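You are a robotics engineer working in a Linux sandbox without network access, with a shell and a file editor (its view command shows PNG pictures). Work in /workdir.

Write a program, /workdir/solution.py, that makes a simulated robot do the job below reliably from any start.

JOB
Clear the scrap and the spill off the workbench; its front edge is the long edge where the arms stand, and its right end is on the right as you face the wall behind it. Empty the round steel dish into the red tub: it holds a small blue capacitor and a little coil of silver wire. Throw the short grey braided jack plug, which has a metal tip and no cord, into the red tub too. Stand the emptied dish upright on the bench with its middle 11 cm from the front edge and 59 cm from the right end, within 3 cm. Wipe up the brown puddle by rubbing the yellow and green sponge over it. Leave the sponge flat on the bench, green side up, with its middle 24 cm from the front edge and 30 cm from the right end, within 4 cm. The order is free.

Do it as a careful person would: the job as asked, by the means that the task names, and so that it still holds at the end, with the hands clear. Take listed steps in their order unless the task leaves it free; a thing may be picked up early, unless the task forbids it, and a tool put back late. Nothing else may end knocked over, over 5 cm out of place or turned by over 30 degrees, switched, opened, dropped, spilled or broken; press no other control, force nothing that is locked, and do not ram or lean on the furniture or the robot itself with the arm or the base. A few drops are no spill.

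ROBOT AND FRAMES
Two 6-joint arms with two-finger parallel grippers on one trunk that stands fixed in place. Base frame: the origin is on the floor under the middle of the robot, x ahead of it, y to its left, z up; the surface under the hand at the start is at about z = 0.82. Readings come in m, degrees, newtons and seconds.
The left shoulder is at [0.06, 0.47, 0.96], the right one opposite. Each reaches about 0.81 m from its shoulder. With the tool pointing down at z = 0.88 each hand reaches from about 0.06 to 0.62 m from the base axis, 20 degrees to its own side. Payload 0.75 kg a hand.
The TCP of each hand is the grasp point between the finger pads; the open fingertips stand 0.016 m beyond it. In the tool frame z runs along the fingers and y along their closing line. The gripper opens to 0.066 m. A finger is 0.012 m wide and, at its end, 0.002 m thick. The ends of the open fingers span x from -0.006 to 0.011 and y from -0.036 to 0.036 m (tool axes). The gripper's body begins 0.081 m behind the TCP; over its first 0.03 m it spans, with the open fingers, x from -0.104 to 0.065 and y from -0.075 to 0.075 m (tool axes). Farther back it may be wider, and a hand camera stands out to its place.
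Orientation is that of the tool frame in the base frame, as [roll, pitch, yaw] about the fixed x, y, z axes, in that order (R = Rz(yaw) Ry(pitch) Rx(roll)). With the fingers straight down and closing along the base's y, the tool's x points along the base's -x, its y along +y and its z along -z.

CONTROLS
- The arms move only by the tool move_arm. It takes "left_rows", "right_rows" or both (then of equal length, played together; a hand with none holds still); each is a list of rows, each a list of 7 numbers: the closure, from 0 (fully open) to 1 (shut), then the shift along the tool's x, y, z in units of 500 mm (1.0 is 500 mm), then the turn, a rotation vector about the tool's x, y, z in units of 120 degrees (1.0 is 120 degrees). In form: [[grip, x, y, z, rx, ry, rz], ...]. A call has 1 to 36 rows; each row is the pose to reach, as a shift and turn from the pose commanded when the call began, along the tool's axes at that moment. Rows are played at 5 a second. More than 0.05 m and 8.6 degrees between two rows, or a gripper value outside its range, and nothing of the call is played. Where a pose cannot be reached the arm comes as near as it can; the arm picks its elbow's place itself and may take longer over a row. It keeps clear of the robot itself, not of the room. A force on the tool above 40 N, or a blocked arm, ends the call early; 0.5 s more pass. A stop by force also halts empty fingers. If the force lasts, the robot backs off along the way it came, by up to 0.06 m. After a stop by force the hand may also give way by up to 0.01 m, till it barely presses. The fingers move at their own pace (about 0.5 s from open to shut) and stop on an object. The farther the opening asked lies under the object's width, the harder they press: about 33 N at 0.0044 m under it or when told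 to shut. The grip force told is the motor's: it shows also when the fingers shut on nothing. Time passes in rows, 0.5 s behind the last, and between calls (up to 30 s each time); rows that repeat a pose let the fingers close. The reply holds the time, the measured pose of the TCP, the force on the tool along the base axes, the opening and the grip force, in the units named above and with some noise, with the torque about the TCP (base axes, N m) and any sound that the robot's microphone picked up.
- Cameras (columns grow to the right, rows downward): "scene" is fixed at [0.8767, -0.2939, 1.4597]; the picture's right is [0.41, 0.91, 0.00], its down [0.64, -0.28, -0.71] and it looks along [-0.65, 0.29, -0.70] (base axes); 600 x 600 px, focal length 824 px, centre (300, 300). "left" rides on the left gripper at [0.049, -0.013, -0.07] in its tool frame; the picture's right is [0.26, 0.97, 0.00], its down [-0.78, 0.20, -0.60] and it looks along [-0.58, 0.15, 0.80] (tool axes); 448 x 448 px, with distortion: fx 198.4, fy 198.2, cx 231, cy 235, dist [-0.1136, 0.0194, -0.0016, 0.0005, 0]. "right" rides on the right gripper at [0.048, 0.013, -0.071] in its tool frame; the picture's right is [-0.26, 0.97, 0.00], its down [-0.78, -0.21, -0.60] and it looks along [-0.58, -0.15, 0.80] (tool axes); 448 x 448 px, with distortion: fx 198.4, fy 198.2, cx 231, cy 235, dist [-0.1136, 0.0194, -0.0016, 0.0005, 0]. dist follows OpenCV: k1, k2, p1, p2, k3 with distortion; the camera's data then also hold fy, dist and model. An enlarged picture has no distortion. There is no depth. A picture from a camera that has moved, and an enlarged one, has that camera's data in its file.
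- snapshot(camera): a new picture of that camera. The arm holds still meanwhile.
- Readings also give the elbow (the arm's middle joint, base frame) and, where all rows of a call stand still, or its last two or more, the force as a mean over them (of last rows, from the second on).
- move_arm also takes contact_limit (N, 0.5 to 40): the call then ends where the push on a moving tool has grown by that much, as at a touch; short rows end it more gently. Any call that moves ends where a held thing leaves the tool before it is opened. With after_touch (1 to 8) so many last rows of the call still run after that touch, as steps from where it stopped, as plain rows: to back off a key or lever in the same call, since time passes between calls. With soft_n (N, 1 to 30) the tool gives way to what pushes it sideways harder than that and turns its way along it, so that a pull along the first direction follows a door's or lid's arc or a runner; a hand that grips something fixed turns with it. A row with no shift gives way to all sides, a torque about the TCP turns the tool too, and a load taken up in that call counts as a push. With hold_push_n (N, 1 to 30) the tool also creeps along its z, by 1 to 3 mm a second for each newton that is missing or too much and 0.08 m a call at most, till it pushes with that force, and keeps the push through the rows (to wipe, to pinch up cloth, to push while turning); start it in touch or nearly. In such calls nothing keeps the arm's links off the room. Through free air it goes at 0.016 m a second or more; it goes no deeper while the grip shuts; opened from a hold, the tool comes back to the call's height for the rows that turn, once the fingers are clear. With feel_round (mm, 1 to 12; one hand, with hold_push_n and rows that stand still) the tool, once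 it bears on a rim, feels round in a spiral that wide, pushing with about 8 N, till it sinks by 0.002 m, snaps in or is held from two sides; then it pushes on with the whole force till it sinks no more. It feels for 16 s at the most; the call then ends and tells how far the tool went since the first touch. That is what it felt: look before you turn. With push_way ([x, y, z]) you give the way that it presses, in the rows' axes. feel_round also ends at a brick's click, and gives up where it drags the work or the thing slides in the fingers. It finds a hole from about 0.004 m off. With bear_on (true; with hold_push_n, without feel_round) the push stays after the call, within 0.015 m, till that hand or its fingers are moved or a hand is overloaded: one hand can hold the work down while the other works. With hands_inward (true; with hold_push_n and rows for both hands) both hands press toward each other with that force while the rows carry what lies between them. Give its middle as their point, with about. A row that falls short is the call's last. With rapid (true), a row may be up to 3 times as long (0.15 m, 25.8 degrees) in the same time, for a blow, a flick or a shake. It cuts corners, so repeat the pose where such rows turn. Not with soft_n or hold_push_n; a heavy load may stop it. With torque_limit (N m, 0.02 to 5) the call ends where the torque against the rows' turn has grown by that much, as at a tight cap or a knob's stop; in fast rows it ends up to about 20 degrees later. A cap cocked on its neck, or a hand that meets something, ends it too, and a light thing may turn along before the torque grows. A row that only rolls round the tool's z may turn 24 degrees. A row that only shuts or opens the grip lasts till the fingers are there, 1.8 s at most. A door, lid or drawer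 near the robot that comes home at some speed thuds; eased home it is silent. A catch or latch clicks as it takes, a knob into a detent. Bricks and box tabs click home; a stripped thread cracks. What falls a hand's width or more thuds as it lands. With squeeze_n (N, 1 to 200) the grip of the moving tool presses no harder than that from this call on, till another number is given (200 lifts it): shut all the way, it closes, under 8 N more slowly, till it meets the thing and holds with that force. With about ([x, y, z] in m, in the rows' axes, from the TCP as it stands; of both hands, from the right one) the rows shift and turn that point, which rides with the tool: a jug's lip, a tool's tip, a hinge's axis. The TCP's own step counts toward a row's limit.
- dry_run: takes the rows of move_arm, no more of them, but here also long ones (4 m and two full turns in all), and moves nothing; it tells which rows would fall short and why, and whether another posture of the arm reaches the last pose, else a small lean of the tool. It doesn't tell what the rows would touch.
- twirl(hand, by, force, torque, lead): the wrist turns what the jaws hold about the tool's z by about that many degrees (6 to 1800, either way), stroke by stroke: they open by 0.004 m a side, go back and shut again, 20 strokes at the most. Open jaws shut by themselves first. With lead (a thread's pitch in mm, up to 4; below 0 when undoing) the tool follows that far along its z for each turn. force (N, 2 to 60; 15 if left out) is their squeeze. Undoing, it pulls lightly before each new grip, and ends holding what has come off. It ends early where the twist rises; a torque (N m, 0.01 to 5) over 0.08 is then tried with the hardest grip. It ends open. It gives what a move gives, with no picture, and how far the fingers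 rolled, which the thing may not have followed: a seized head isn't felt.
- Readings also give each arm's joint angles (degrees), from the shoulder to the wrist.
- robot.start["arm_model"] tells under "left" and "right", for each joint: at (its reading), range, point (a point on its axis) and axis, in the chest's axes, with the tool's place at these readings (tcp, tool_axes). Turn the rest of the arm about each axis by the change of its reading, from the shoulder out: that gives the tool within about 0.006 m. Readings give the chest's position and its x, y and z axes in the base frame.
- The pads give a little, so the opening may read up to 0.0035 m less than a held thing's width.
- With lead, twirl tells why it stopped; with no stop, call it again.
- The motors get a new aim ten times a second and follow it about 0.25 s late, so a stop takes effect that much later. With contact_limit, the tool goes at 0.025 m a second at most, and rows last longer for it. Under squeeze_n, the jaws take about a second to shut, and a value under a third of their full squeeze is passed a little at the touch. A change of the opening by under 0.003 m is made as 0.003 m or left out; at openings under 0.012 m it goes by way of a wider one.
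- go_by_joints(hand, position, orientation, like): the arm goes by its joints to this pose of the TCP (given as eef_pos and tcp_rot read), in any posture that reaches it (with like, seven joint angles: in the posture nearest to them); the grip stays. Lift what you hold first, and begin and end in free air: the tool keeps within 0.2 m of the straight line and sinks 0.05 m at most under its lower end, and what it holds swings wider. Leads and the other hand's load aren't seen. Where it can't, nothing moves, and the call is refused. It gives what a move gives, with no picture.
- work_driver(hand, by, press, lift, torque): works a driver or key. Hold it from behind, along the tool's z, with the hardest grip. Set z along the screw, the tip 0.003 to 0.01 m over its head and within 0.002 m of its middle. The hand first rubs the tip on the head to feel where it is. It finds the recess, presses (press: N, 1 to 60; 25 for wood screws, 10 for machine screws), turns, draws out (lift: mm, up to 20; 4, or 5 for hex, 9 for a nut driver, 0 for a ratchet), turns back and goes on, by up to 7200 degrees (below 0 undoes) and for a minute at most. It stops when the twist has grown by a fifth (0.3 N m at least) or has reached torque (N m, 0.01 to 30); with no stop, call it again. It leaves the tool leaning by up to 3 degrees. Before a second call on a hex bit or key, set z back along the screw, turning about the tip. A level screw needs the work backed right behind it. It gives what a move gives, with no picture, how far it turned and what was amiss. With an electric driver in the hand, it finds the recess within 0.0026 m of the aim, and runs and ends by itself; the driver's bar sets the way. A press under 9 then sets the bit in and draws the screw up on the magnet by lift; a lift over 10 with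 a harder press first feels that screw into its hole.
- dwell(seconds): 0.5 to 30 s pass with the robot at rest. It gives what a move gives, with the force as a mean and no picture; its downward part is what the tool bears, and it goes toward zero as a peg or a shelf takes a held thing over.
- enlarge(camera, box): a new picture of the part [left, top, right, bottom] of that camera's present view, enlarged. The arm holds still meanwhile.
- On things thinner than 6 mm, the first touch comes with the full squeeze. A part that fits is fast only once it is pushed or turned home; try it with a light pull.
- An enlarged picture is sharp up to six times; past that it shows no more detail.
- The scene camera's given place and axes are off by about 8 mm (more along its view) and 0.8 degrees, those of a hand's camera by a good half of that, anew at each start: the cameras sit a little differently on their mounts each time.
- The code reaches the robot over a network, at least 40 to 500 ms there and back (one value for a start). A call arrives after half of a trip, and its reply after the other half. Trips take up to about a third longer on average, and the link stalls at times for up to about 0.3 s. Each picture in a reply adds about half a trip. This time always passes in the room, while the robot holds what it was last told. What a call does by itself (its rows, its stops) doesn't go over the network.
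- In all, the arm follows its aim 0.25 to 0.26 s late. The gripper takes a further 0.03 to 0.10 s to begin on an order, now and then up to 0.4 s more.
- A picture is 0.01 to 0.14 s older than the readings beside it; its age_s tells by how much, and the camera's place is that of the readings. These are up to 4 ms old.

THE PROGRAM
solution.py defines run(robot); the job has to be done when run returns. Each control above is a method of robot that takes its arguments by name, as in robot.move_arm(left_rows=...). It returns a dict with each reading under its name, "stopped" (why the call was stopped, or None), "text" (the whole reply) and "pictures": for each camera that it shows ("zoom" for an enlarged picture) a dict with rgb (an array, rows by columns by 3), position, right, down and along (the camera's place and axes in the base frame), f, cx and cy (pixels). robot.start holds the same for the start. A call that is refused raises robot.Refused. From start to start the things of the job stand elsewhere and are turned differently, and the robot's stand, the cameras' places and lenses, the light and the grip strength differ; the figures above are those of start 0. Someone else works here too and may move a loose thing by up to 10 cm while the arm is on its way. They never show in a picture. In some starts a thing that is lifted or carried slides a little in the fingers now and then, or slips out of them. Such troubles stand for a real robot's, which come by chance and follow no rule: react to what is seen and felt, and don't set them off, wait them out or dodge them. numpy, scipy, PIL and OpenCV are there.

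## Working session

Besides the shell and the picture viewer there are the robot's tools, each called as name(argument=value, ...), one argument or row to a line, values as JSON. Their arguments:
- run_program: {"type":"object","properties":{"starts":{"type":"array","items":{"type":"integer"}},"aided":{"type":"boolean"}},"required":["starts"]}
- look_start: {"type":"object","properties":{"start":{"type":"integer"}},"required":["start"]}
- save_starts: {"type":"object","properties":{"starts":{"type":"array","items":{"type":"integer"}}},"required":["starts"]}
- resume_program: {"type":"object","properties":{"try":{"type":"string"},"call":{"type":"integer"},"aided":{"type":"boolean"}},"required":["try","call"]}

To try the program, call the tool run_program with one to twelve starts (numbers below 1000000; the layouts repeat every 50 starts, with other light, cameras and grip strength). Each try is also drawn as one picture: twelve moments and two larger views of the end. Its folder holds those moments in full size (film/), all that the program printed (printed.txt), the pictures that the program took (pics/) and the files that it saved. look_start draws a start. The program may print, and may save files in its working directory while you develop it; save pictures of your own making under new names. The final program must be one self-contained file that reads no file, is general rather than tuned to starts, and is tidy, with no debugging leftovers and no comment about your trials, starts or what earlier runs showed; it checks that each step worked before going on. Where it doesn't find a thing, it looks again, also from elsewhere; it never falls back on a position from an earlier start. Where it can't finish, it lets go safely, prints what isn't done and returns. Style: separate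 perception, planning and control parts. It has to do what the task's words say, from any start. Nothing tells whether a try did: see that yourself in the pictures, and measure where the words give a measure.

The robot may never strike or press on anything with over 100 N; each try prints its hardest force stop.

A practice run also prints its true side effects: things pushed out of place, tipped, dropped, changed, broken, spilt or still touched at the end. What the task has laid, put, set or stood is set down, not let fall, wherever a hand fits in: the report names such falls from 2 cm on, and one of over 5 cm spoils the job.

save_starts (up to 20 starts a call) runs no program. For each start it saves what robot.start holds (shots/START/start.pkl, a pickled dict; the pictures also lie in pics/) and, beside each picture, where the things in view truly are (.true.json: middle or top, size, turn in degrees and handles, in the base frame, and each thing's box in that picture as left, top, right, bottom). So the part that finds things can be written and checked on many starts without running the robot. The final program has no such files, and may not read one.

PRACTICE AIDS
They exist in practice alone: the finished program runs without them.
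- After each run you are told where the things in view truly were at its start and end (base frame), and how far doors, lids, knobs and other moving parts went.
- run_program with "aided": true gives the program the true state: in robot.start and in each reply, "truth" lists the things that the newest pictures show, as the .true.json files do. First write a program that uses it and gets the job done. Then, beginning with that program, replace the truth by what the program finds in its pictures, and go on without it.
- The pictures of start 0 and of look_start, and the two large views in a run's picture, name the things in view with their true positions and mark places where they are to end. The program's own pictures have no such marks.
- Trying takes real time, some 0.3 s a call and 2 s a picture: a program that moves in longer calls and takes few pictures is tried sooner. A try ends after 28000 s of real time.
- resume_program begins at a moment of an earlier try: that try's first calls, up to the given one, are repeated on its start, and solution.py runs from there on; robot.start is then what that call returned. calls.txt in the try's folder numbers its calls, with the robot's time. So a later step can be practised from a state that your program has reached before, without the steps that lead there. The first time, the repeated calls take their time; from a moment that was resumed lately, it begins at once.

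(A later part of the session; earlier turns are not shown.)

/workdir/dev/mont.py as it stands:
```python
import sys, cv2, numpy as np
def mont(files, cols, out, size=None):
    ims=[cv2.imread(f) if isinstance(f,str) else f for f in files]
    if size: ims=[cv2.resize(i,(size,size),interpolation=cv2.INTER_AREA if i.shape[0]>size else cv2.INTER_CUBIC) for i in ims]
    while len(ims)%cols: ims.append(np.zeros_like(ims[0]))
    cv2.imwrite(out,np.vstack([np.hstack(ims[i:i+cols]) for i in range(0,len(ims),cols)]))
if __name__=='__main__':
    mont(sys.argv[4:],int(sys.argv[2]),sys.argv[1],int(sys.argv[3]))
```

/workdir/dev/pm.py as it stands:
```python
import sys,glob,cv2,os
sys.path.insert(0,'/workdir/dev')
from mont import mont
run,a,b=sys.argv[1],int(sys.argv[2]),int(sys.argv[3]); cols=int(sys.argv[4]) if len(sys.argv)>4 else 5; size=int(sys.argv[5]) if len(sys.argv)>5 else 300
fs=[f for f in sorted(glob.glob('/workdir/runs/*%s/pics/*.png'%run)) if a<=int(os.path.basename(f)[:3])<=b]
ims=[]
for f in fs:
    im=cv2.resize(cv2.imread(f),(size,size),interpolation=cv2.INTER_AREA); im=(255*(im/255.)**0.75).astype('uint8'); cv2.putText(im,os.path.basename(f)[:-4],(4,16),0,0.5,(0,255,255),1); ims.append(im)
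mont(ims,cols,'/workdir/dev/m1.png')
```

```bash
cd /workdir; cat src/20_plan.py
```

```text
# ---------------------------------------------------------------- planning: reach and clearance

def excess(value, easy, limit):
    """Zero up to easy, one at limit, and prohibitive beyond it."""
    share = np.maximum((value - easy) / (limit - easy), 0)
    return np.where(share > 1, 100 + share, share ** 2)


FEASIBLE = 100  # plans that cost less break no limit
EASY = 2.2  # plans that cost less keep well away from all limits


def cheapest(options):
    """The best of some plans, each of which begins with its cost."""
    return min(options, key=lambda option: option[0])


class Arm:
    """One arm's geometry, and how its true tool pose lies against the readings."""

    def __init__(self, model, chest, camera):
        points = np.array(model["point"]) + chest
        self.camera = camera  # in the tool frame
        self.shoulder = points[1]
        self.upper, self.fore = distance(points[1], points[3]), distance(points[3], points[5])
        self.hand = distance(points[5], np.add(model["tcp"], chest))
        self.offset, self.twist = np.zeros(3), np.eye(3)

    def true(self, read):
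        return Pose(read.p + self.offset, self.twist @ read.R)

    def as_read(self, true):
        return Pose(true.p - self.offset, self.twist.T @ true.R)

    def outward(self, xy):
        """The heading from the shoulder to a place."""
        return bearing(np.asarray(xy)[..., :2] - self.shoulder[:2])

    def joints(self, read):
        """The angles at waist, shoulder and elbow and the wrist's swivel, bend and roll for poses as read."""
        wrist = read.p - self.hand * read.R[..., 2]
        out, up = np.linalg.norm(wrist[..., :2] - self.shoulder[:2], axis=-1), wrist[..., 2] - self.shoulder[2]
        cosine = (out ** 2 + up ** 2 - self.upper ** 2 - self.fore ** 2) / (2 * self.upper * self.fore)
        elbow = np.arccos(np.clip(cosine, -1, 1))
        lean = np.arctan2(out, up) - np.arctan2(self.fore * np.sin(elbow), self.upper + self.fore * np.cos(elbow))
        waist = self.outward(wrist)
        m = np.swapaxes(turn(UP, waist) @ turn(Y_AXIS, np.degrees(lean + elbow)), -1, -2) @ read.R
        rest = [lean, elbow, np.arctan2(m[..., 1, 2], m[..., 0, 2]), np.arccos(np.clip(m[..., 2, 2], -1, 1)),
                np.arctan2(m[..., 2, 1], -m[..., 2, 0])]
        return np.stack([waist, *np.degrees(rest)], -1)

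    def forearm(self, joints):
        """The forearm's pose at the wrist, its z pointing away from the elbow."""
        waist, lean, elbow = np.moveaxis(joints[..., :3], -1, 0)
        upper, fore = (turn(UP, waist) @ turn(Y_AXIS, angle) for angle in (lean, lean + elbow))
        return Pose(self.shoulder + self.upper * upper[..., 2] + self.fore * fore[..., 2], fore)

    def tool(self, joints):
        swivel, bend, roll = np.moveaxis(joints[..., 3:], -1, 0)
        forearm = self.forearm(joints)
        orientation = forearm.R @ turn(UP, swivel) @ turn(Y_AXIS, bend) @ turn(UP, roll)
        return Pose(forearm.p + self.hand * orientation[..., 2], orientation)

    def links(self, poses):
        """Points along the forearm."""
        return self.forearm(self.joints(self.as_read(poses))) @ np.outer([0, -0.08, -0.16], UP)

    def strain(self, poses):
        """The cost of poses by how near the joints come to their ends. A straight elbow reads friction as force."""
        _, lean, elbow, swivel, bend, roll = np.moveaxis(self.joints(self.as_read(poses)), -1, 0)
        return (3 * excess(-elbow, -54, -25) + excess(elbow, 130, 145) + excess(lean, 62, 77)
                + excess(-bend, -38, -16) + excess(bend, 105, 121)
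                + excess(np.abs(swivel), 90, 160) + excess(np.abs(roll), 90, 165))


def tool_orientation(yaw, tilt=0.0, lean_heading=None):
    """Fingers down, closing across the heading yaw, then tilted so that they point towards lean_heading (or yaw)."""
    axis = at_height(heading((yaw if lean_heading is None else lean_heading) - 90.0), -BENCH_Z)
    return turn(axis, tilt) @ turn(UP, yaw) @ FINGERS_DOWN


def tool_yaw(poses):
    return bearing(poses.R[..., 1]) - 90


def finger_points(opening):
    """Points on the fingers' hull in the tool frame, from the tips up."""
    back = np.array([0, 0.008, 0.016, 0.026, 0.038, 0.052, 0.07])
    return np.array([(x, side * (opening / 2 + y), FINGERTIP - 0.001 - b) for b in back for side in (-1, 1)
                     for x in (-0.005 - 0.3 * b, 0.006 + 0.22 * b) for y in (0, 0.002 + 0.48 * b)])


def box_points(xs, ys, zs):
    return [(x, y, z) for x in xs for y in ys for z in zs]


# The fingers' rail, the housing behind it, the camera in front of it, and the wrist.
BODY_POINTS = np.array(box_points((-0.035, 0.035), (-0.075, -0.037, 0, 0.037, 0.075), (-0.081, -0.111))
                       + box_points((-0.104, -0.07), (-0.025, 0.025), (-0.088, -0.135))
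                       + box_points((0.065,), (-0.03, 0, 0.03), (-0.06, -0.111))
                       + [(0.04 * c, 0.04 * s, -0.17) for c, s in heading(np.arange(0, 360, 60))])
FOREARM_RADIUS = 0.045
PLATFORM_FRONT, PLATFORM_TOP = 0.183, 0.84
CRUISE_Z = BENCH_Z + TUB.height + FINGERTIP + 0.025  # an empty hand passes over the tub wherever that may be
SAFE_Z = 1.10  # and here it passes over the bottle


def keep_out(edges):
    """The back of the bench and its right rear corner, where tall tools and bottles are kept, as solid things."""
    parts = [((0.42, 0.9), (-0.1, 1.6), 0.15),  # from the front edge, from the right end, height
             ((0.275, 0.9), (-0.1, 0.13), 0.23)]
    return [Thing(Shape(np.ptp(deep), np.ptp(along), 0.0, height), edges.place(np.mean(deep), np.mean(along)),
                  bearing(edges.inward)) for deep, along, height in parts]


class Room:
    """What stands in the way."""

    def __init__(self, things):
        self.things = [thing for thing in things if thing is not None]

    def plus(self, *things):
        return Room([*self.things, *things])

    def gap(self, points):
        """The least distance of each set of points from the things and from the robot's own platform."""
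        gaps = [np.maximum(points[..., 0] - PLATFORM_FRONT, points[..., 2] - PLATFORM_TOP)]
        for thing in self.things:
            gaps.append(np.maximum(thing.outside(points), points[..., 2] - BENCH_Z - thing.shape.height))
        return np.min(gaps, axis=0).min(-1)

    def cost(self, arm, poses, opening, load=None, touched=(), margin=0.0):
        """The cost of tool poses by reach and clearance.

        Fingers and load may come near the things in touched; the hand's body keeps an added margin from all things.
        """
        whole = self.plus(*touched)
        body, links = poses @ BODY_POINTS, arm.links(poses)
        body_gap = np.minimum(whole.gap(body) - margin, body[..., 2].min(-1) - BENCH_Z)
        link_gap = np.minimum(whole.gap(links), links[..., 2].min(-1) - BENCH_Z) - FOREARM_RADIUS
        low_points = finger_points(opening) if load is None else np.r_[finger_points(opening), load]
        return (arm.strain(poses) + excess(-body_gap, -0.03, -0.004) + excess(-link_gap, -0.05, -0.01)
                + excess(-self.gap(poses @ low_points), -0.018, -0.002))


def arm_yaw(arm, pose):
    """The tool's yaw, counted so that the way from one value to another stays within the wrist's range."""
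    outward = arm.outward(pose.p)
    return outward + wrapped(tool_yaw(pose) - outward)


def route(arm, room, start, goal, opening, load=None):
    """The cost and the poses of a path of the form up, across, down. A load stays as low as it can.

    Where the straight way is out of reach, the path bows toward the shoulder.
    """
    swing = arm_yaw(arm, goal) - arm_yaw(arm, start)
    unswung = Pose(goal.p, turn(UP, -swing) @ goal.R)
    shares = np.linspace(0, 1, 3 + int(max(distance(start.p, goal.p) / 0.015, abs(swing) / 8)))
    across = Pose.stack([start.toward(unswung, share) for share in shares])
    across = Pose(across.p, turn(UP, swing * shares) @ across.R)
    inward = at_height(-heading(arm.outward(across.p)) * np.sin(np.pi * shares)[:, None], -BENCH_Z)
    lowest = max(min(start.p[2], goal.p[2]), CRUISE_Z if load is None else BENCH_Z)
    options = []
    for least, bow in product(lowest + np.arange(0, 0.15, 0.01), (0, 0.03, 0.07)):
        path = across.shifted(np.maximum(least - across.p[:, 2:], 0) * UP + bow * inward)
        cost = room.cost(arm, path, opening, load)[1:].max() + 4 * (least - BENCH_Z) + 6 * bow
        options.append((cost, [path[k] for k in range(len(shares))] + [goal]))
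    return cheapest(options)


# ---------------------------------------------------------------- planning: the steps

class Grasp(NamedTuple):
    """A way of taking a thing. Poses are the tool's, in the thing's frame."""
    cost: float
    hand: str
    opening: float
    stages: list  # on the way on to the thing; the first two are for looking at it
    grip: Pose  # once the fingers have closed


def with_tips_at(xy, height, orientation, opening):
    """The tool pose with the middle of its fingertips over xy and their lowest corner at this height."""
    tips = finger_points(opening)[:8] @ orientation.T
    return Pose(at_height(xy, height - tips[:, 2].min()) - FINGERTIP * orientation[:, 2] * (1, 1, 0), orientation)


def plan_park(arm, eye):
    """A resting pose with the arm drawn in, and swung inward as far as the eye needs to see the bench."""
    sights = Grid((0.19, -0.32), (0.60, 0.42), 0.02).points().reshape(-1, 1, 3) - eye
    options = []
    for yaw in -np.sign(arm.shoulder[1]) * np.arange(15, 76, 15):
        pose = Pose(np.r_[arm.shoulder[:2] + 0.225 * heading(yaw), SAFE_Z], tool_orientation(yaw))
        parts = np.r_[pose @ BODY_POINTS, pose @ finger_points(FULL_OPENING), arm.links(pose)] - eye
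        passing = np.linalg.norm(np.cross(sights, parts), axis=-1) / np.linalg.norm(sights, axis=-1)
        options.append((np.mean(passing.min(1) < FOREARM_RADIUS) + abs(yaw) / 2000, pose))
    return cheapest(options)[1]


def plan_view(arms, room, xy, height):
    """A tool pose whose camera sees a place from this height and about straight above; as (cost, hand, pose)."""
    options, rim = [], at_height(xy + 0.05 * heading(np.arange(0, 360, 15)))
    ways = product(range(-160, 161, 20), range(0, 51, 10), (0, 0.02, 0.035))
    for (hand, arm), (swing, tilt, short) in product(arms.items(), ways):
        outward = arm.outward(xy)
        orientation = tool_orientation(outward + swing, tilt, outward)
        pose = Pose(at_height(xy - short * heading(outward), height) - orientation @ arm.camera.p, orientation)
        rays = pose.inverse() @ rim - arm.camera.p
        off_axis = np.degrees(np.arccos(rays @ arm.camera.R[:, 2] / np.linalg.norm(rays, axis=1)))
        x, y, _ = (arm.camera.p + rays * (FINGERTIP - arm.camera.p[2]) / rays[:, 2:]).T
        hidden = np.mean((off_axis > 46) | ((np.abs(y) > FULL_OPENING / 2 - 0.003) & (x < 0.011)))
        options.append((room.cost(arm, pose, FULL_OPENING) + 6 * hidden + 15 * short + abs(swing) / 400, hand, pose))
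    return cheapest(options)


def pinch_opening(shape):
    return shape.width + 0.019


def plan_pinch(arms, room, thing, tub):
    """The best grasp across the width of a small thing, if possible by a hand that also reaches the tub.

    The jaws may stand a little askew, since they turn the thing as they close.
    """
    grasps, opening = [], pinch_opening(thing.shape)
    drops = {hand: plan_drop(arm, room, tub, finger_points(opening))[0] for hand, arm in arms.items()}
    room = room.plus(tub)
    swings = product(range(0, 360, 30), (0,)) if thing.shape.round else product((0, 180), (0, 15, -15, 30, -30))
    for (swing, askew), tilt, roll in product(swings, (0, 12, -12, 24, -24, 36), (0, 8, -8, 16, -16)):
        yaw = thing.yaw + swing + askew
        orientation = turn(np.r_[heading(yaw), 0], roll) @ tool_orientation(yaw, tilt)
        ahead = 0.007 * np.sin(np.radians(tilt)) * heading(yaw)  # a tilted pad is lowest at its rear corner
        pose = with_tips_at(thing.xy + ahead, 0.0, orientation, opening)
        poses = [pose.raised(height) for height in (0.065, 0.035, 0.012, 0)]
        stages = [thing.pose.inverse() @ pose for pose in poses]
        for hand, arm in arms.items():
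            cost = room.cost(arm, Pose.stack(poses), opening, touched=[thing]).max()
            cost += min(drops[hand], FEASIBLE / 2) / 3 + abs(tilt) / 30 + abs(roll) / 8 + abs(askew) / 12
            grasps.append(Grasp(cost, hand, opening, stages, stages[-1]))
    return cheapest(grasps)


DROP_OPENING = 0.022


def plan_drop(arm, room, tub, load):
    """The cost, and the tool's poses over the tub and in it, for letting go of a small thing with the points load."""
    options, outward = [], arm.outward(tub.xy)
    points = np.r_[finger_points(DROP_OPENING), load]
    for tilt, swing, height in product(range(0, 41, 10), (0, -30, 30), (0.02, 0.028, 0.036, 0.046)):
        place = tub.xy + heading(outward) * np.tan(np.radians(tilt)) * (TUB.height - height) / 2
        pose = with_tips_at(place, height, tool_orientation(outward + swing, tilt, outward), DROP_OPENING)
        pose = pose.raised(max(BENCH_Z + 0.012 - (pose @ points)[:, 2].min(), 0))
        placed = pose @ points
        free = np.maximum(-tub.outside(placed) - 0.003, placed[:, 2] - BENCH_Z - TUB.height).min()
        poses = [pose.raised(BENCH_Z + TUB.height + 0.02 - placed[:, 2].min()), pose]
        cost = room.cost(arm, Pose.stack(poses), DROP_OPENING, touched=[tub]).max()
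        options.append((cost + excess(-free, -0.016, -0.006) + 25 * height + tilt / 60, poses))
    return cheapest(options)


DISH_OPENING = 0.022
DISH_HOVER = 0.05
POUR_TILTS = np.arange(0, 131, 10)
POUR_YAWS = np.arange(-140, 141, 10)


def rim_grip(tilt, side):
    """The tool's pose in the dish's frame for a grip on its wall; the fingers point along x, tilted from upright."""
    tip_height = 0.011
    place = (0.55 * (DISH.height - tip_height) * np.tan(np.radians(tilt)), side * (DISH.corner - 0.002))
    return with_tips_at(place, tip_height, tool_orientation(0.0, tilt), 0.0).raised(-BENCH_Z)


def plan_stand(arm, room, thing, grip, content=None):
    """The yaw that best suits taking or leaving a thing with this grip, clear of its content; as (cost, Thing)."""
    yaws = np.arange(0, 360, 7.5)
    poses = Pose(np.tile(at_height(thing.xy), (len(yaws), 1)), turn(UP, yaws)) @ grip
    costs = np.maximum(*(room.cost(arm, poses.raised(up), DISH_OPENING, touched=[thing]) for up in (0, DISH_HOVER)))
    costs += np.abs(wrapped(tool_yaw(poses) - arm.outward(thing.xy))) / 300
    if content is not None:
        gap = content.outside(poses @ finger_points(DISH_OPENING)[:16]).min(-1)
        costs += np.clip(1 - gap / 0.008, 0, 1.5)
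    return costs.min(), replace(thing, yaw=yaws[costs.argmin()])


def plan_pour(arm, room, tub, grip):
    """The cost and the tool's poses for tipping the held dish over the tub, from level to past upright.

    For each part of the rim that could serve as the lip, the dish's yaw along the way is found by dynamic programming.
    """
    load = grip.inverse() @ DISH.hull[::2]
    tilts = POUR_TILTS[:, None] + 0.0 * POUR_YAWS
    yaws = arm.outward(tub.xy) - tool_yaw(grip) + POUR_YAWS + 0.0 * tilts
    apart = np.abs(np.subtract.outer(POUR_YAWS, POUR_YAWS))
    options = []
    for lip_angle in bearing(grip.p) + np.arange(80, 281, 20):
        lip = np.r_[DISH.corner * heading(lip_angle), DISH.height]
        orientations = turn(UP, yaws) @ turn(np.r_[heading(lip_angle + 90), 0], tilts)
        lips = at_height(tub.xy - 0.012 * heading(yaws + lip_angle), TUB.height + 0.016)
        lips[..., 2] += DISH.height * np.maximum(np.cos(np.radians(tilts)), 0) + np.maximum(0.008 - tilts / 5000, 0)
        tools = Pose(lips - orientations @ lip, orientations) @ grip
        lifts = np.maximum(BENCH_Z + 0.028 - (tools @ BODY_POINTS)[..., 2].min(-1), 0)
        tools = tools.shifted(lifts[..., None] * UP)
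        costs = room.plus(tub).cost(arm, tools, 0.005, load, margin=0.018) + excess(lifts, 0, 0.045) * 4
        wrist = arm.joints(arm.as_read(tools))[..., 3:]
        total, ways = costs[0], []
        for k in range(1, len(POUR_TILTS)):
            swing = np.abs(wrist[k, :, None] - wrist[k - 1, None, :]).max(-1)
            step = total + excess(apart, 0, 21) / (2 if POUR_TILTS[k] < 70 else 1) + excess(swing, 15, 45)
            ways.append(step.argmin(1))
            total = step.min(1) + costs[k]
        columns = [total.argmin()]
        for way in ways[::-1]:
            columns.insert(0, way[columns[0]])
        cost = total.min() if total.min() >= FEASIBLE else total.min() / 5
        options.append((cost, [tools[k, column] for k, column in enumerate(columns)]))
    return cheapest(options)


def plan_dish_grasp(arms, room, dish, capacitor, destination, tub=None):
    """The best grasp for bringing the dish to a place, by way of a pour into the tub if one is given."""
    options = []
    for (hand, arm), tilt, side in product(arms.items(), (20, 32, 42), (-1, 1)):
        grip = rim_grip(tilt, side)
        cost, turned = plan_stand(arm, room.plus(tub), dish, grip, capacitor)
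        cost += plan_stand(arm, room.plus(tub), Thing(DISH, destination), sagged(grip))[0] + tilt / 100
        stages = [dish.pose.inverse() @ turned.pose @ grip.raised(height) for height in (DISH_HOVER, 0.03, 0)]
        options.append((Grasp(cost, hand, DISH_OPENING, stages, stages[-1]), sagged(grip)))
    best = None
    for grasp, grip in sorted(options, key=lambda option: option[0].cost):
        if best is not None and grasp.cost >= best.cost:
            break
        if tub is not None and grasp.cost < FEASIBLE:
            grasp = grasp._replace(cost=grasp.cost + plan_pour(arms[grasp.hand], room, tub, grip)[0])
        best = cheapest([grasp, best or grasp])
    return best


def clear_place(room, shape, goal, leeway):
    """The place within leeway of the goal that keeps a thing clear of the others, whichever way it is turned."""
    places = Grid.around(goal, leeway, leeway / 8).points().reshape(-1, 3)
    away = np.linalg.norm(places[:, :2] - goal, axis=1)
    gaps = room.gap(places[:, None]) - shape.length / 2
    best = np.argmax(np.where(away <= leeway, np.minimum(gaps, 0.018) - 0.3 * away, -1))
    if gaps[best] < 0.002:
        raise Failed("something stands in its place")
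    return places[best, :2]


SPONGE_GRIP = 0.042
# The sponge is as wide as the open jaws. One finger goes down beside it and keeps nudging it while the other follows.
# For each stage: the roll, and how far the first fingertip is beside the sponge and over its top.
STRADDLE = [(18, 0.005, 0.035), (18, 0.005, 0.008), (18, 0.005, -0.009), (18, -0.002, -0.009),
            (0, -0.006, -0.009), (0, -0.008, -0.02)]


def sponge_reach(arm, places, grip):
    """The strain of bringing the held sponge to all these places at the one yaw that suits them best."""
    sponges = Pose(at_height(places)[:, None], turn(UP, np.arange(0, 360, 15.0)))
    tools = sponges @ grip
    return arm.strain(Pose(tools.p, np.broadcast_to(tools.R, tools.p.shape + (3,)))).max(0).min()


def plan_straddle(arms, room, sponge, errands):
    """The best way of getting a finger down either side of the sponge; errands are sets of places to reach with it."""
    grasps = []
    for (hand, arm), yaw, tilt, side in product(arms.items(), (0, 180), (0, 12, -12, 24, -24, 34, -34), (-1, 1)):
        level = tool_orientation(yaw, tilt)
        tip = np.array([0, side * np.sign(level[1, 1]) * FULL_OPENING / 2, FINGERTIP - 0.001])
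        ahead = level[0, 2] * 0.012
        stages = []
        for roll, beside, over in STRADDLE:
            orientation = turn(X_AXIS, -side * roll) @ level
            place = np.array([ahead, side * (FULL_OPENING / 2 + beside), SPONGE.height + over])
            stages.append(Pose(place - orientation @ tip, orientation))
        cost = room.cost(arm, sponge.pose @ Pose.stack(stages), FULL_OPENING, touched=[sponge]).max() + abs(tilt) / 30
        grip = Pose(stages[-1].p * (1, 0, 1), level)
        cost += sum(sponge_reach(arm, places, grip) for places in errands)
        grasps.append(Grasp(cost, hand, FULL_OPENING, stages, grip))
    return cheapest(grasps)


def plan_wipe(arm, room, spill, grip):
    """The cost and the tool's poses for rubbing the held sponge to and fro over the places in spill."""
    edges = np.r_[finger_points(SPONGE_GRIP), grip.inverse() @ SPONGE.hull]
    spill = spill[::len(spill) // 400 + 1]
    options = [(np.inf, None)]
    for yaw in np.arange(0, 360, 15):
        axes = heading(np.array([yaw, yaw + 90]))
        low, high = (spill @ axes.T).min(0), (spill @ axes.T).max(0)
        middle, half = (low + high) / 2, np.maximum((high - low) / 2 - (0.022, 0.0), (0, 0.022))
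        if arm.strain(Thing(SPONGE, middle @ axes, yaw).pose @ grip) >= FEASIBLE:
            continue
        stroke = np.linspace(-half[1], half[1], int(half[1] / 0.003))
        lanes = np.linspace(-half[0], half[0], int(np.ceil(half[0] / 0.014)) + 1)
        wanted = (middle + [(lane, side) for lane in lanes for side in (*stroke, *stroke[::-1])]) @ axes
        places = Grid.around(middle @ axes, 0.1, 0.004).points().reshape(-1, 3)
        tools = Pose(places, np.tile(turn(UP, yaw), (len(places), 1, 1))) @ grip
        usable = np.flatnonzero((room.gap(tools @ edges) > 0.009) & (arm.strain(tools) < FEASIBLE))
        if not len(usable):
            continue
        chosen = usable[np.linalg.norm(wanted[:, None] - places[usable, :2], axis=-1).argmin(1)]
        passes = (Thing(SPONGE, np.zeros(2), yaw).outside(spill[:, None] - places[chosen, :2]) < -0.006).sum(1)
        cost = room.cost(arm, tools[chosen], SPONGE_GRIP).max() + 60 * np.mean(np.maximum(1 - passes / 8, 0))
        cost += 100 * max(np.linalg.norm(np.diff(places[chosen], axis=0), axis=-1).max() - 0.03, 0)
        options.append((cost, [tools[k] for k in chosen[::2]]))
    return cheapest(options)


def plan_sponge_rest(arm, room, xy, grip):
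    """The cost, the sponge at rest, and the shift that draws the open jaws off along its length."""
    options = []
    for yaw, way in product(np.arange(0, 360, 15), (-1, 1)):
        sponge = Thing(SPONGE, xy, yaw)
        pose, shift = sponge.pose @ grip, np.r_[way * 0.074 * heading(yaw), 0]
        poses = Pose.stack([pose, pose.shifted(shift / 2), pose.shifted(shift), pose.shifted(shift).raised(0.04)])
        gap = room.gap(sponge.hull)
        cost = room.cost(arm, poses, FULL_OPENING).max() + excess(-gap, -0.02, 0.0)
        options.append((cost + abs(wrapped(tool_yaw(pose))) / 90 + 8 * shift[0], sponge, shift))
    return cheapest(options)
```

```bash
cd /workdir; python -B dev/pm.py 051_start731 290 328 4 400
```

```text
(no output)
```

View /workdir/dev/m1.png

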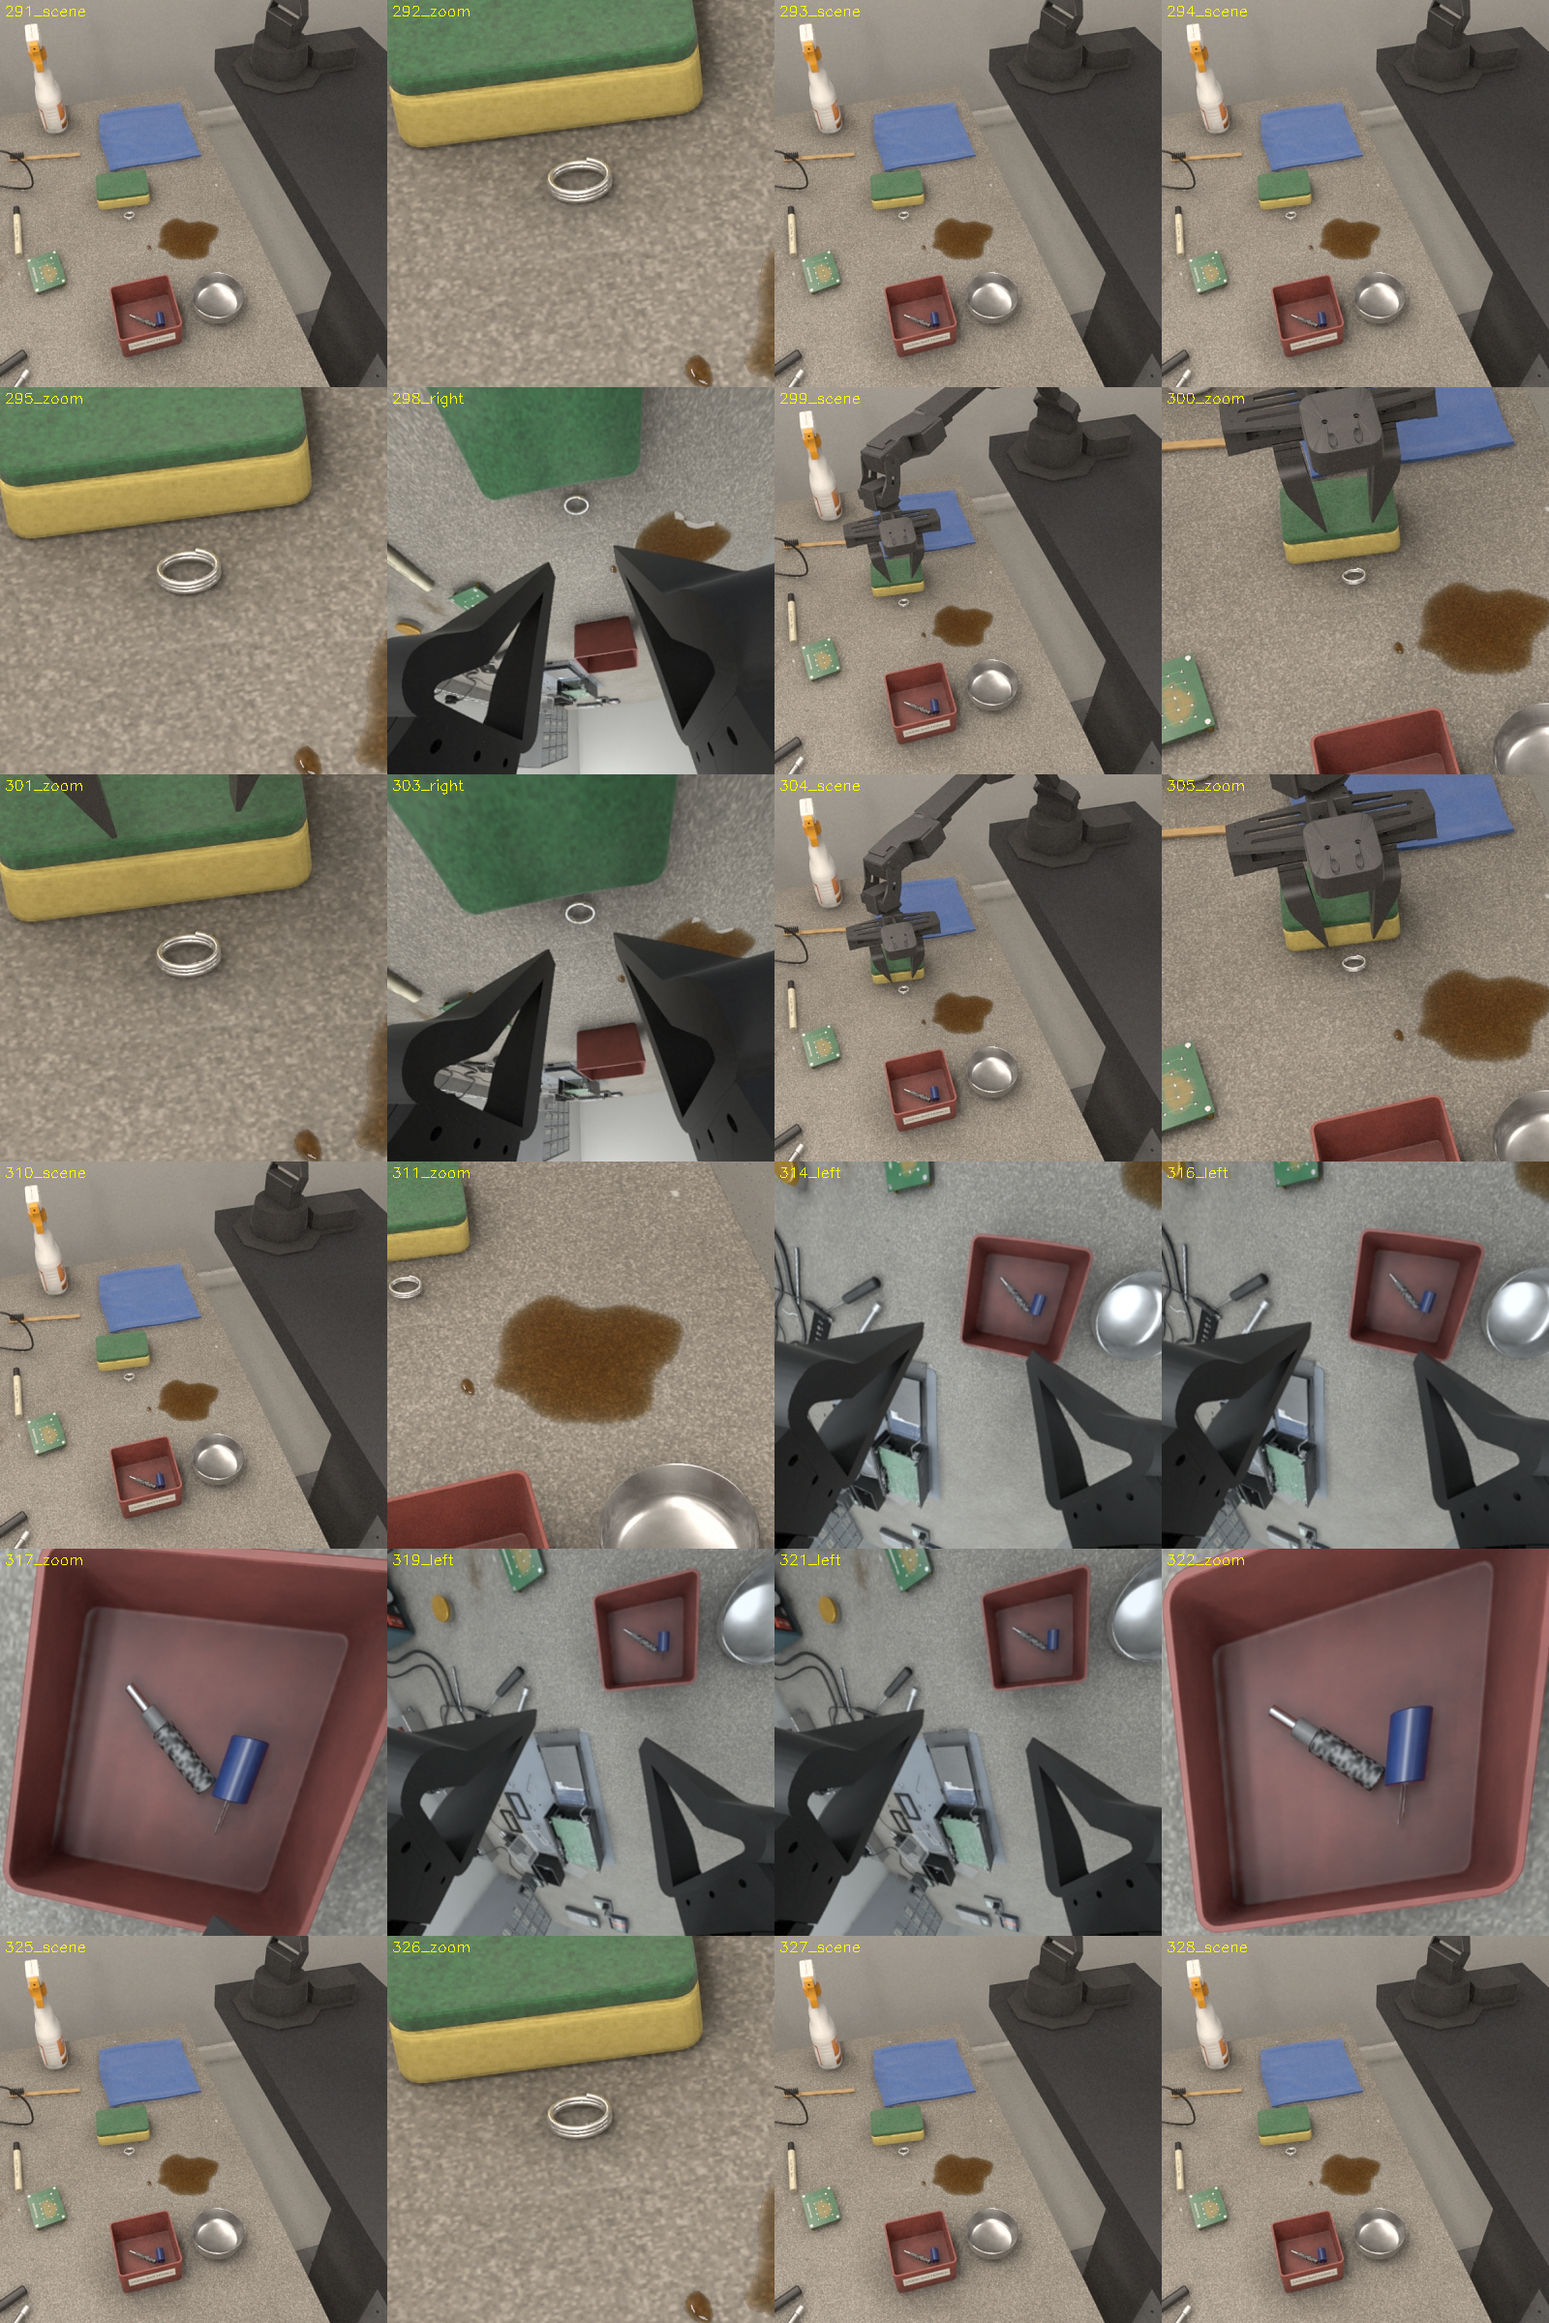

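```bash
cd /workdir; python -B dev/pm.py 051_start731 341 368 4 380; cat src/15_things.py
```

```text
# ---------------------------------------------------------------- perception: the things

def search_grid(near, radius, step=0.001):
    return Grid(*WORK_AREA, step) if near is None else Grid.around(near, radius, step)


def long_way(xy, view):
    """The heading of a lying rod that covers these places in a view: the way in which they seem to spread most."""
    sight = at_height(xy.mean(0)) - view.pose.p
    foreshortening = np.eye(2) - np.outer(sight[:2], sight[:2]) / (sight @ sight)
    spreads, ways = np.linalg.eig(np.cov(xy.T) @ foreshortening)
    return bearing(ways[:, spreads.real.argmax()].real)


def likeliest(ranked, near, radius):
    """The things of the pairs (doubt, thing) that lie within the radius, the least doubtful first."""
    things = [thing for _, thing in sorted(ranked, key=lambda pair: pair[0])]
    return [thing for thing in things if near is None or distance(thing.xy, near) < radius]


def beyond_outline(view, thing, points):
    """How far points on the plane of a thing's top lie outside the thing's outline."""
    shape, eye = thing.shape, view.pose.p
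    angles = np.arange(0, 360, 1.5)
    normals = heading(thing.yaw + angles)
    halves = np.array([shape.length, shape.width]) / 2 - shape.corner
    top = normals @ thing.xy + np.abs(heading(angles)) @ halves + shape.corner
    shrink = (eye[2] - BENCH_Z - shape.height) / (eye[2] - BENCH_Z - 0.0015)
    foot = normals @ eye[:2] + shrink * (top - normals @ eye[:2])
    return (points[:, :2] @ normals.T - np.maximum(top, foot)).max(1)


def find_prisms(view, shape, body, top, near, radius):
    """The prisms whose outline fits a blob of the mask body and whose top shows the mask top, the best first."""
    grid = search_grid(near, radius + 0.11)
    seen, body, top, black = view.plan(grid, shape.height, body, top, view.black)
    open_view = grown(seen & ~grown(grown(black > 0.5, -6), 8), -1)
    ranked = []
    for blob in blobs(grown(grown(seen & (blur(body, 0.8) > 0.5), 3), -3), 0.3e6 * shape.length * shape.width)[:4]:
        contours = cv2.findContours(blob.astype(np.uint8), cv2.RETR_EXTERNAL, cv2.CHAIN_APPROX_NONE)[0]
        cells = max(contours, key=len)[::2, 0, ::-1]
        points = grid.place(cells[open_view[tuple(cells.T)]])
        if len(points) < 40:
            continue
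        middle = grid.place(np.argwhere(blob).mean(0))
        sharpness = max(0.001, view.pixel_size(at_height(middle)))

        def misfit(x):
            return np.r_[beyond_outline(view, Thing(shape, x[:2], x[2]), points) - x[3], 2 * x[3]]

        lean = (middle - view.pose.p[:2]) * shape.height / (view.pose.p[2] - BENCH_Z - shape.height)
        fits = [least_squares(misfit, [*(middle + lean / 2), yaw, 0], x_scale=[0.001, 0.001, 1, 0.001], loss="cauchy",
                              f_scale=1.5 * sharpness, max_nfev=25, bounds=([-9, -9, -900, -0.003], [9, 9, 900, 0.003]))
                for yaw in range(0, 90 if shape.length == shape.width else 180, 22)]
        fit = min(fits, key=lambda fit: fit.cost)
        thing = Thing(shape, fit.x[:2], fit.x[2] % 180)
        on_outline = np.abs(fit.fun) < 0.0008 + sharpness
        face = (thing.outside(grid.points()) < -0.003) & open_view
        score = on_outline.sum() * 2 * grid.step / (shape.length + shape.width)
        if face.sum() > 500 and top[face].mean() > 0.88 and on_outline.mean() > 0.6 and score > 0.6:
            ranked.append((-score, thing))
    return likeliest(ranked, near, radius)


def find_tubs(view, near=None, radius=0.15):
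    red = view.colour("red")
    return find_prisms(view, TUB, red, red | view.black, near, radius)


def shows_corner(view, tub):
    """Whether a view that shows little of the tub bears out its place: red up to a corner of it, and none beyond."""
    grid = Grid.around(tub.xy, 0.15)
    seen, red = view.plan(grid, TUB.height, view.colour("red"))
    points = grid.place(np.argwhere(grown(grown(seen & (red > 0.5), -2), 2)))
    beyond = beyond_outline(view, tub, points)
    outline = points[beyond > -0.003]
    return (len(outline) > 120 and np.sum(beyond > 0.005) < 0.2 * len(outline)
            and np.linalg.eigvalsh(np.cov(outline.T))[0] > 0.005 ** 2)


def find_sponges(view, near=None, radius=0.15):
    """Sponges that lie green side up."""
    return find_prisms(view, SPONGE, view.colour("yellow to green"), view.colour("green"), near, radius)


def sharpest_rim(view, xy):
    """The place close to xy at which a dish has the sharpest edge along its rim."""
    places = xy + np.moveaxis(np.mgrid[-6:7, -6:7], 0, -1).reshape(-1, 2) * 0.0003
    rings = np.array([(DISH.corner + gap) * heading(np.arange(0, 360, 4.0)) for gap in (-0.0013, 0, 0.0013)])
    uv = view.project(at_height(places[:, None, None] + rings, DISH.height))
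    inner, middle, outer = np.moveaxis(sample(view.light, uv), 1, 0)
    shown = view.shows(uv[:, 1])
    edge = np.tanh((np.abs(inner - middle) + np.abs(outer - middle)) / 0.5) * shown
    return places[np.argmax(edge.sum(1) / np.maximum(shown.sum(1), 30))]


def find_dishes(view, near=None, radius=0.15):
    """Upright dishes, the likeliest first: a round, pale rim about a colourless inside with light and shade."""
    grid = search_grid(near, radius + 0.05)
    seen, light, chroma, black = view.plan(grid, DISH.height, view.light, view.chroma, view.black)
    usable = grown(seen, -2)
    dx, dy = np.gradient(blur(light, 0.9))
    slope = (dx + 1j * dy) ** 2
    edge = slope / (np.abs(slope) + 0.03 ** 2)
    size = int(DISH.corner / grid.step) + 4
    offsets = np.add.outer(np.arange(-size, size + 1), 1j * np.arange(-size, size + 1))
    ring = np.exp(-0.5 * ((np.abs(offsets) - DISH.corner / grid.step) / 1.2) ** 2)
    radial = ring / ring.sum() * np.exp(2j * np.angle(offsets))
    inside = np.abs(offsets) < DISH.corner / grid.step - 3

    def gather(image, kernel):
        return cv2.filter2D(np.float32(image * usable), -1, np.float32(kernel), borderType=cv2.BORDER_CONSTANT)

    def mean(image, kernel):
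        return gather(image, kernel) / np.maximum(gather(1, kernel), 1)

    shown, smooth = gather(1, ring / ring.sum()), blur(light, 1.5)
    score = (gather(edge.real, radial.real) + gather(edge.imag, radial.imag)) / np.maximum(shown, 0.6)
    score *= (1 - mean(chroma > 0.2, ring)) * (1 - mean(light < -0.6, ring) / 2) * (shown > 0.4)
    gleam, variance = mean(smooth > 0.15, inside), mean(smooth ** 2, inside) - mean(smooth, inside) ** 2
    score *= (mean((chroma > 0.2) | (black > 0.5), inside) < 0.36) & (gleam > 0.1) & (gleam < 0.65) & (variance > 0.04)
    ranked = []
    for peak in blobs(grown(score > 0.3, 10), 1):
        xy = grid.place(np.unravel_index((score * peak).argmax(), score.shape))
        ranked.append((-score[peak].max(), Thing(DISH, sharpest_rim(view, xy))))
    return likeliest(ranked, near, radius)


# How a dish that is held by its wall usually gives way, and how much that varies: a shift (outward, along
# the wall, upward) and a turn about these axes.
USUAL_SAG = np.array([0, 0, -0.001, 0, -9, 0])
SAG_SPREAD = np.array([0.0015, 0.0001, 0.004, 9, 8, 5])


def sagged(grip, sag=USUAL_SAG):
    """The tool's pose in the dish's frame once the dish has given way about the pinched part of its wall."""
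    wall = Pose(np.r_[DISH.corner * heading(bearing(grip.p)), 0.022], turn(UP, bearing(grip.p)))
    return wall @ Pose(sag[..., :3], turn(sag[..., 3:], 1.0)).inverse() @ wall.inverse() @ grip


def find_sag(view, tool, grip, last):
    """How the dish that was taken with this grip has given way, by its rim; the last sag if no rim shows."""
    down, right = np.gradient(blur(view.light, 0.7))
    slope = (right + 1j * down) ** 2
    edge = slope / (np.abs(slope) + 0.06 ** 2) * ~view.fingers
    rim = np.c_[DISH.corner * heading(np.arange(0, 360, 4.0)), np.full(90, DISH.height)]
    random = np.random.default_rng(0)
    sags = last + SAG_SPREAD * random.normal(size=(3000, 6)) * random.uniform(0.2, 1.8, (3000, 1))
    for sigma, scatter in ((3, 0.35), (2, 0.25), (1.5, 0.15), (1, 0.1), (0.7, 0.05), (0.7, 0)):
        dishes = tool @ sagged(grip, sags).inverse()
        uv = view.project(dishes @ rim)
        tangent = (np.roll(uv, 1, -2) - np.roll(uv, -1, -2)) @ (1, 1j)
        along = sample(blur(edge.real, sigma), uv) + 1j * sample(blur(edge.imag, sigma), uv)
        over_rim = ((view.pose.p - dishes.p) * dishes.R[..., 2]).sum(-1) - DISH.height
        score = -(along * np.conj(tangent / np.abs(tangent)) ** 2).real.mean(-1) * np.clip(over_rim / 0.01, 0, 1)
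        score = score * (1 + sigma / 4) - 0.012 * (((sags - last) / SAG_SPREAD) ** 2).sum(1)
        best = sags[np.argsort(-score)[:60]]
        sags = np.r_[best, np.repeat(best, 16, axis=0) + scatter * SAG_SPREAD * random.normal(size=(960, 6))]
    return best[0] if score.max() > 0.22 else last


def strays(view, grid, height):
    """Small things that lie alone on the bench, as (Thing with its measured size, contrast, gleam, chroma)."""
    seen, light, chroma, black = view.plan(grid, height, view.light, view.chroma, view.black)
    per_mm = 0.001 / grid.step
    large = blobs(grown((chroma > 0.2) | (black > 0.5), -int(2 * per_mm)), 350 * per_mm ** 2)
    usable = seen & ~grown(np.any(large, axis=0), int(4 * per_mm)) if large else seen
    ground = masked_blur(light, usable, 5 * per_mm)
    detail = blur(np.abs(blur(light, 0.7 * per_mm) - blur(light, 2 * per_mm)), 3 * per_mm)
    speckled = detail > 0.5 * np.median(detail[usable]) if usable.any() else usable
    for _ in range(2):
        oddness = np.sqrt(blur((blur(light, 0.5 * per_mm) - ground) ** 2 * usable, 1.3 * per_mm))
        usual = np.median(oddness[usable]) if usable.any() else 1.0
        odd = usable & (oddness > 0.045 + 1.7 * usual)
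        ground = masked_blur(light, usable & ~grown(odd, int(per_mm)), 6 * per_mm)
    found = []
    for blob in blobs(grown(grown(odd, int(2 * per_mm)), -int(2 * per_mm)), 50 * per_mm ** 2):
        cells = np.argwhere(blob)
        if len(cells) > 1100 * per_mm ** 2:
            continue
        points = grid.place(cells)
        weights = np.minimum(oddness[blob], 0.3)
        axes = np.linalg.eigh(np.cov(points.T, aweights=weights))[1].T[::-1]
        low, high = np.percentile(points @ axes.T, [1, 99], axis=0)
        middle = [(low[0] + high[0]) / 2, np.average(points @ axes[1], weights=weights)] @ axes
        thing = Thing(Shape(*(high - low), 0.0, 2 * height), middle, bearing(axes[0]))
        margin = 12 * int(per_mm)
        window = tuple(slice(max(a - margin, 0), b + margin) for a, b in zip(cells.min(0), cells.max(0)))
        around = grown(blob[window], 7 * int(per_mm)) & ~grown(blob[window], 2 * int(per_mm))
        if (usable & ~odd & speckled & (np.abs(ground) < 0.55))[window][around].mean() > 0.72:
            gleam = np.percentile((light - ground)[blob], 90)
            found.append((thing, oddness[blob].mean(), gleam, np.median(chroma[blob])))
    return found


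def find_plugs(view, near=None, radius=0.15):
    """Grey things of the plug's size that lie alone on the bench, the likeliest first.

    Blur and shadow add to the width, a slanting view adds some of the height, and from afar the tip may not show.
    """
    fine = near is not None and view.pixel_size(at_height(near)) < 0.0008
    grid = search_grid(near, radius + 0.04, 0.0005 if fine else 0.001)
    ranked = []
    for thing, contrast, _, chroma in strays(view, grid, PLUG.height / 2):
        sight = thing.pose.R.T @ (view.pose.p - thing.pose.p)
        length, width = (thing.shape.length, thing.shape.width) - 0.005 * np.abs(sight[:2] / sight[2])
        shortest = max(0.042 - 14 * view.pixel_size(thing.pose.p), 0.024)
        if shortest < length < 0.053 and 0.008 < width < min(length / 1.9, 0.024) and contrast > 0.14 and chroma < 0.13:
            ranked.append((np.hypot(length - 0.045, width - 0.013), Thing(PLUG, thing.xy, thing.yaw)))
    return likeliest(ranked, near, radius)


def find_capacitors(view, near=None, radius=0.15, floor=0.0, any_shape=False):
    """Blue things of the capacitor's size and shape, or of any shape, that lie at this height over the bench."""
    grid = search_grid(near, radius + 0.02)
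    seen, blue = view.plan(grid, floor + CAPACITOR.height / 2, view.colour("blue"))
    ranked = []
    for blob in blobs(grown(grown(seen & (blue > 0.5), 2), -2), 70):
        points = grid.place(np.argwhere(blob))
        way = long_way(points, view)
        length, width = np.ptp(points @ heading(way)), np.ptp(points @ heading(way + 90))
        if len(points) < 700 and (any_shape or length < min(0.036, 3 * width)):
            ranked.append((abs(len(points) - 250), Thing(CAPACITOR, points.mean(0), way)))
    return likeliest(ranked, near, radius)


def find_coils(view, near=None, radius=0.15):
    """Gleaming, colourless things of the coil's size that lie alone on the bench, the brightest first."""
    ranked = []
    for thing, contrast, gleam, chroma in strays(view, search_grid(near, radius + 0.03), COIL.height / 2):
        if 0.018 < thing.shape.length < 0.034 and 0.01 < thing.shape.width < 0.025:
            if contrast > 0.16 and gleam > 0.16 and chroma < 0.09:
                ranked.append((-gleam, Thing(COIL, thing.xy)))
    return likeliest(ranked, near, radius)


def find_puddles(view):
    """Wide, dark brown patches, the largest first; each as the places that it covers, one a square millimetre."""
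    grid = Grid(*WORK_AREA)
    seen, brown, light = view.plan(grid, 0.0, view.colour("brown") & (view.light < -0.15), view.light)
    brown = grown(seen & (brown > 0.5), -1)
    dark = [filled(blob) for blob in blobs(grown(grown(brown, 6), -5), 700) if np.median(light[blob & brown]) < -0.55]
    return sorted((grid.place(np.argwhere(patch)) for patch in dark if grown(patch, -14).any()), key=len, reverse=True)


def find_stains(view, near):
    """The wet places round a point, one for each square millimetre, and the share of the bench there that is in sight.

    Where the liquid glares, only a thin rim is brown, so each patch is filled in.
    """
    grid = Grid.around(near, 0.09, 0.0005)
    seen, brown, black = view.plan(grid, 0.0, view.colour("brown") & (view.light < -0.1), view.black)
    brown, wet = grown(seen, -8) & (brown > 0.5), np.zeros(grid.shape, bool)
    for blob in blobs(grown(brown, 4), 200):
        wet |= filled(blob & brown)
    inner = np.linalg.norm(grid.points()[..., :2] - near, axis=-1) < 0.06
    return grid.place(2 * np.argwhere(wet[::2, ::2])), np.mean((wet | (seen & (black < 0.5)))[inner])


def tub_contents(view, tub):
    """The scrap that a close view from above shows in the tub. The coil is the grey that the others don't explain."""
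    grid = Grid.around(tub.xy, 0.075, 0.0005)
    points, cells_a_mm2 = grid.points(0.006), 4
    seen, chroma, blue = view.plan(grid, 0.006, view.chroma, view.colour("blue"))
    eye = view.pose.p
    opening = tub.outside(eye + (points - eye) * (eye[2] - BENCH_Z - TUB.height) / (eye[2] - points[..., 2:])) < -0.005
    inside = opening & grown(seen, -3)
    if inside.sum() < opening.sum() / 3:
        return set()
    grey, blue = inside & (chroma < 0.55 * np.median(chroma[inside])), inside & (blue > 0.5)
    solid = np.zeros(grid.shape, bool)
    for blob in blobs(grown(grown(grown(grey & ~grown(blue, 3), 1), -6), 5), 50 * cells_a_mm2):
        solid |= blob
    contents = set()
    for name, mask, least, length, width in (("capacitor", blue, 50, 0.056, 0.018), ("plug", solid, 135, 0.068, 0.011)):
        for blob in blobs(mask, least * cells_a_mm2)[:1]:
            contents.add(name)
            xy = points[blob][:, :2]
            way = long_way(xy, view)
            on_end = np.ptp(xy @ heading(way)) < 0.017 and blob.sum() > 120 * cells_a_mm2
            with_pins = Thing(Shape(width if on_end else length, width, 0, 0), xy.mean(0), way).outside(points) < 0
            grey &= ~with_pins | (solid & ~blob)
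    may_be_plug = "plug" not in contents and inside.sum() <= 0.95 * opening.sum()
    if np.sum(blobs(grey, 3 * cells_a_mm2)) > 14 * cells_a_mm2 and not may_be_plug:
        contents.add("coil")
    return contents
```

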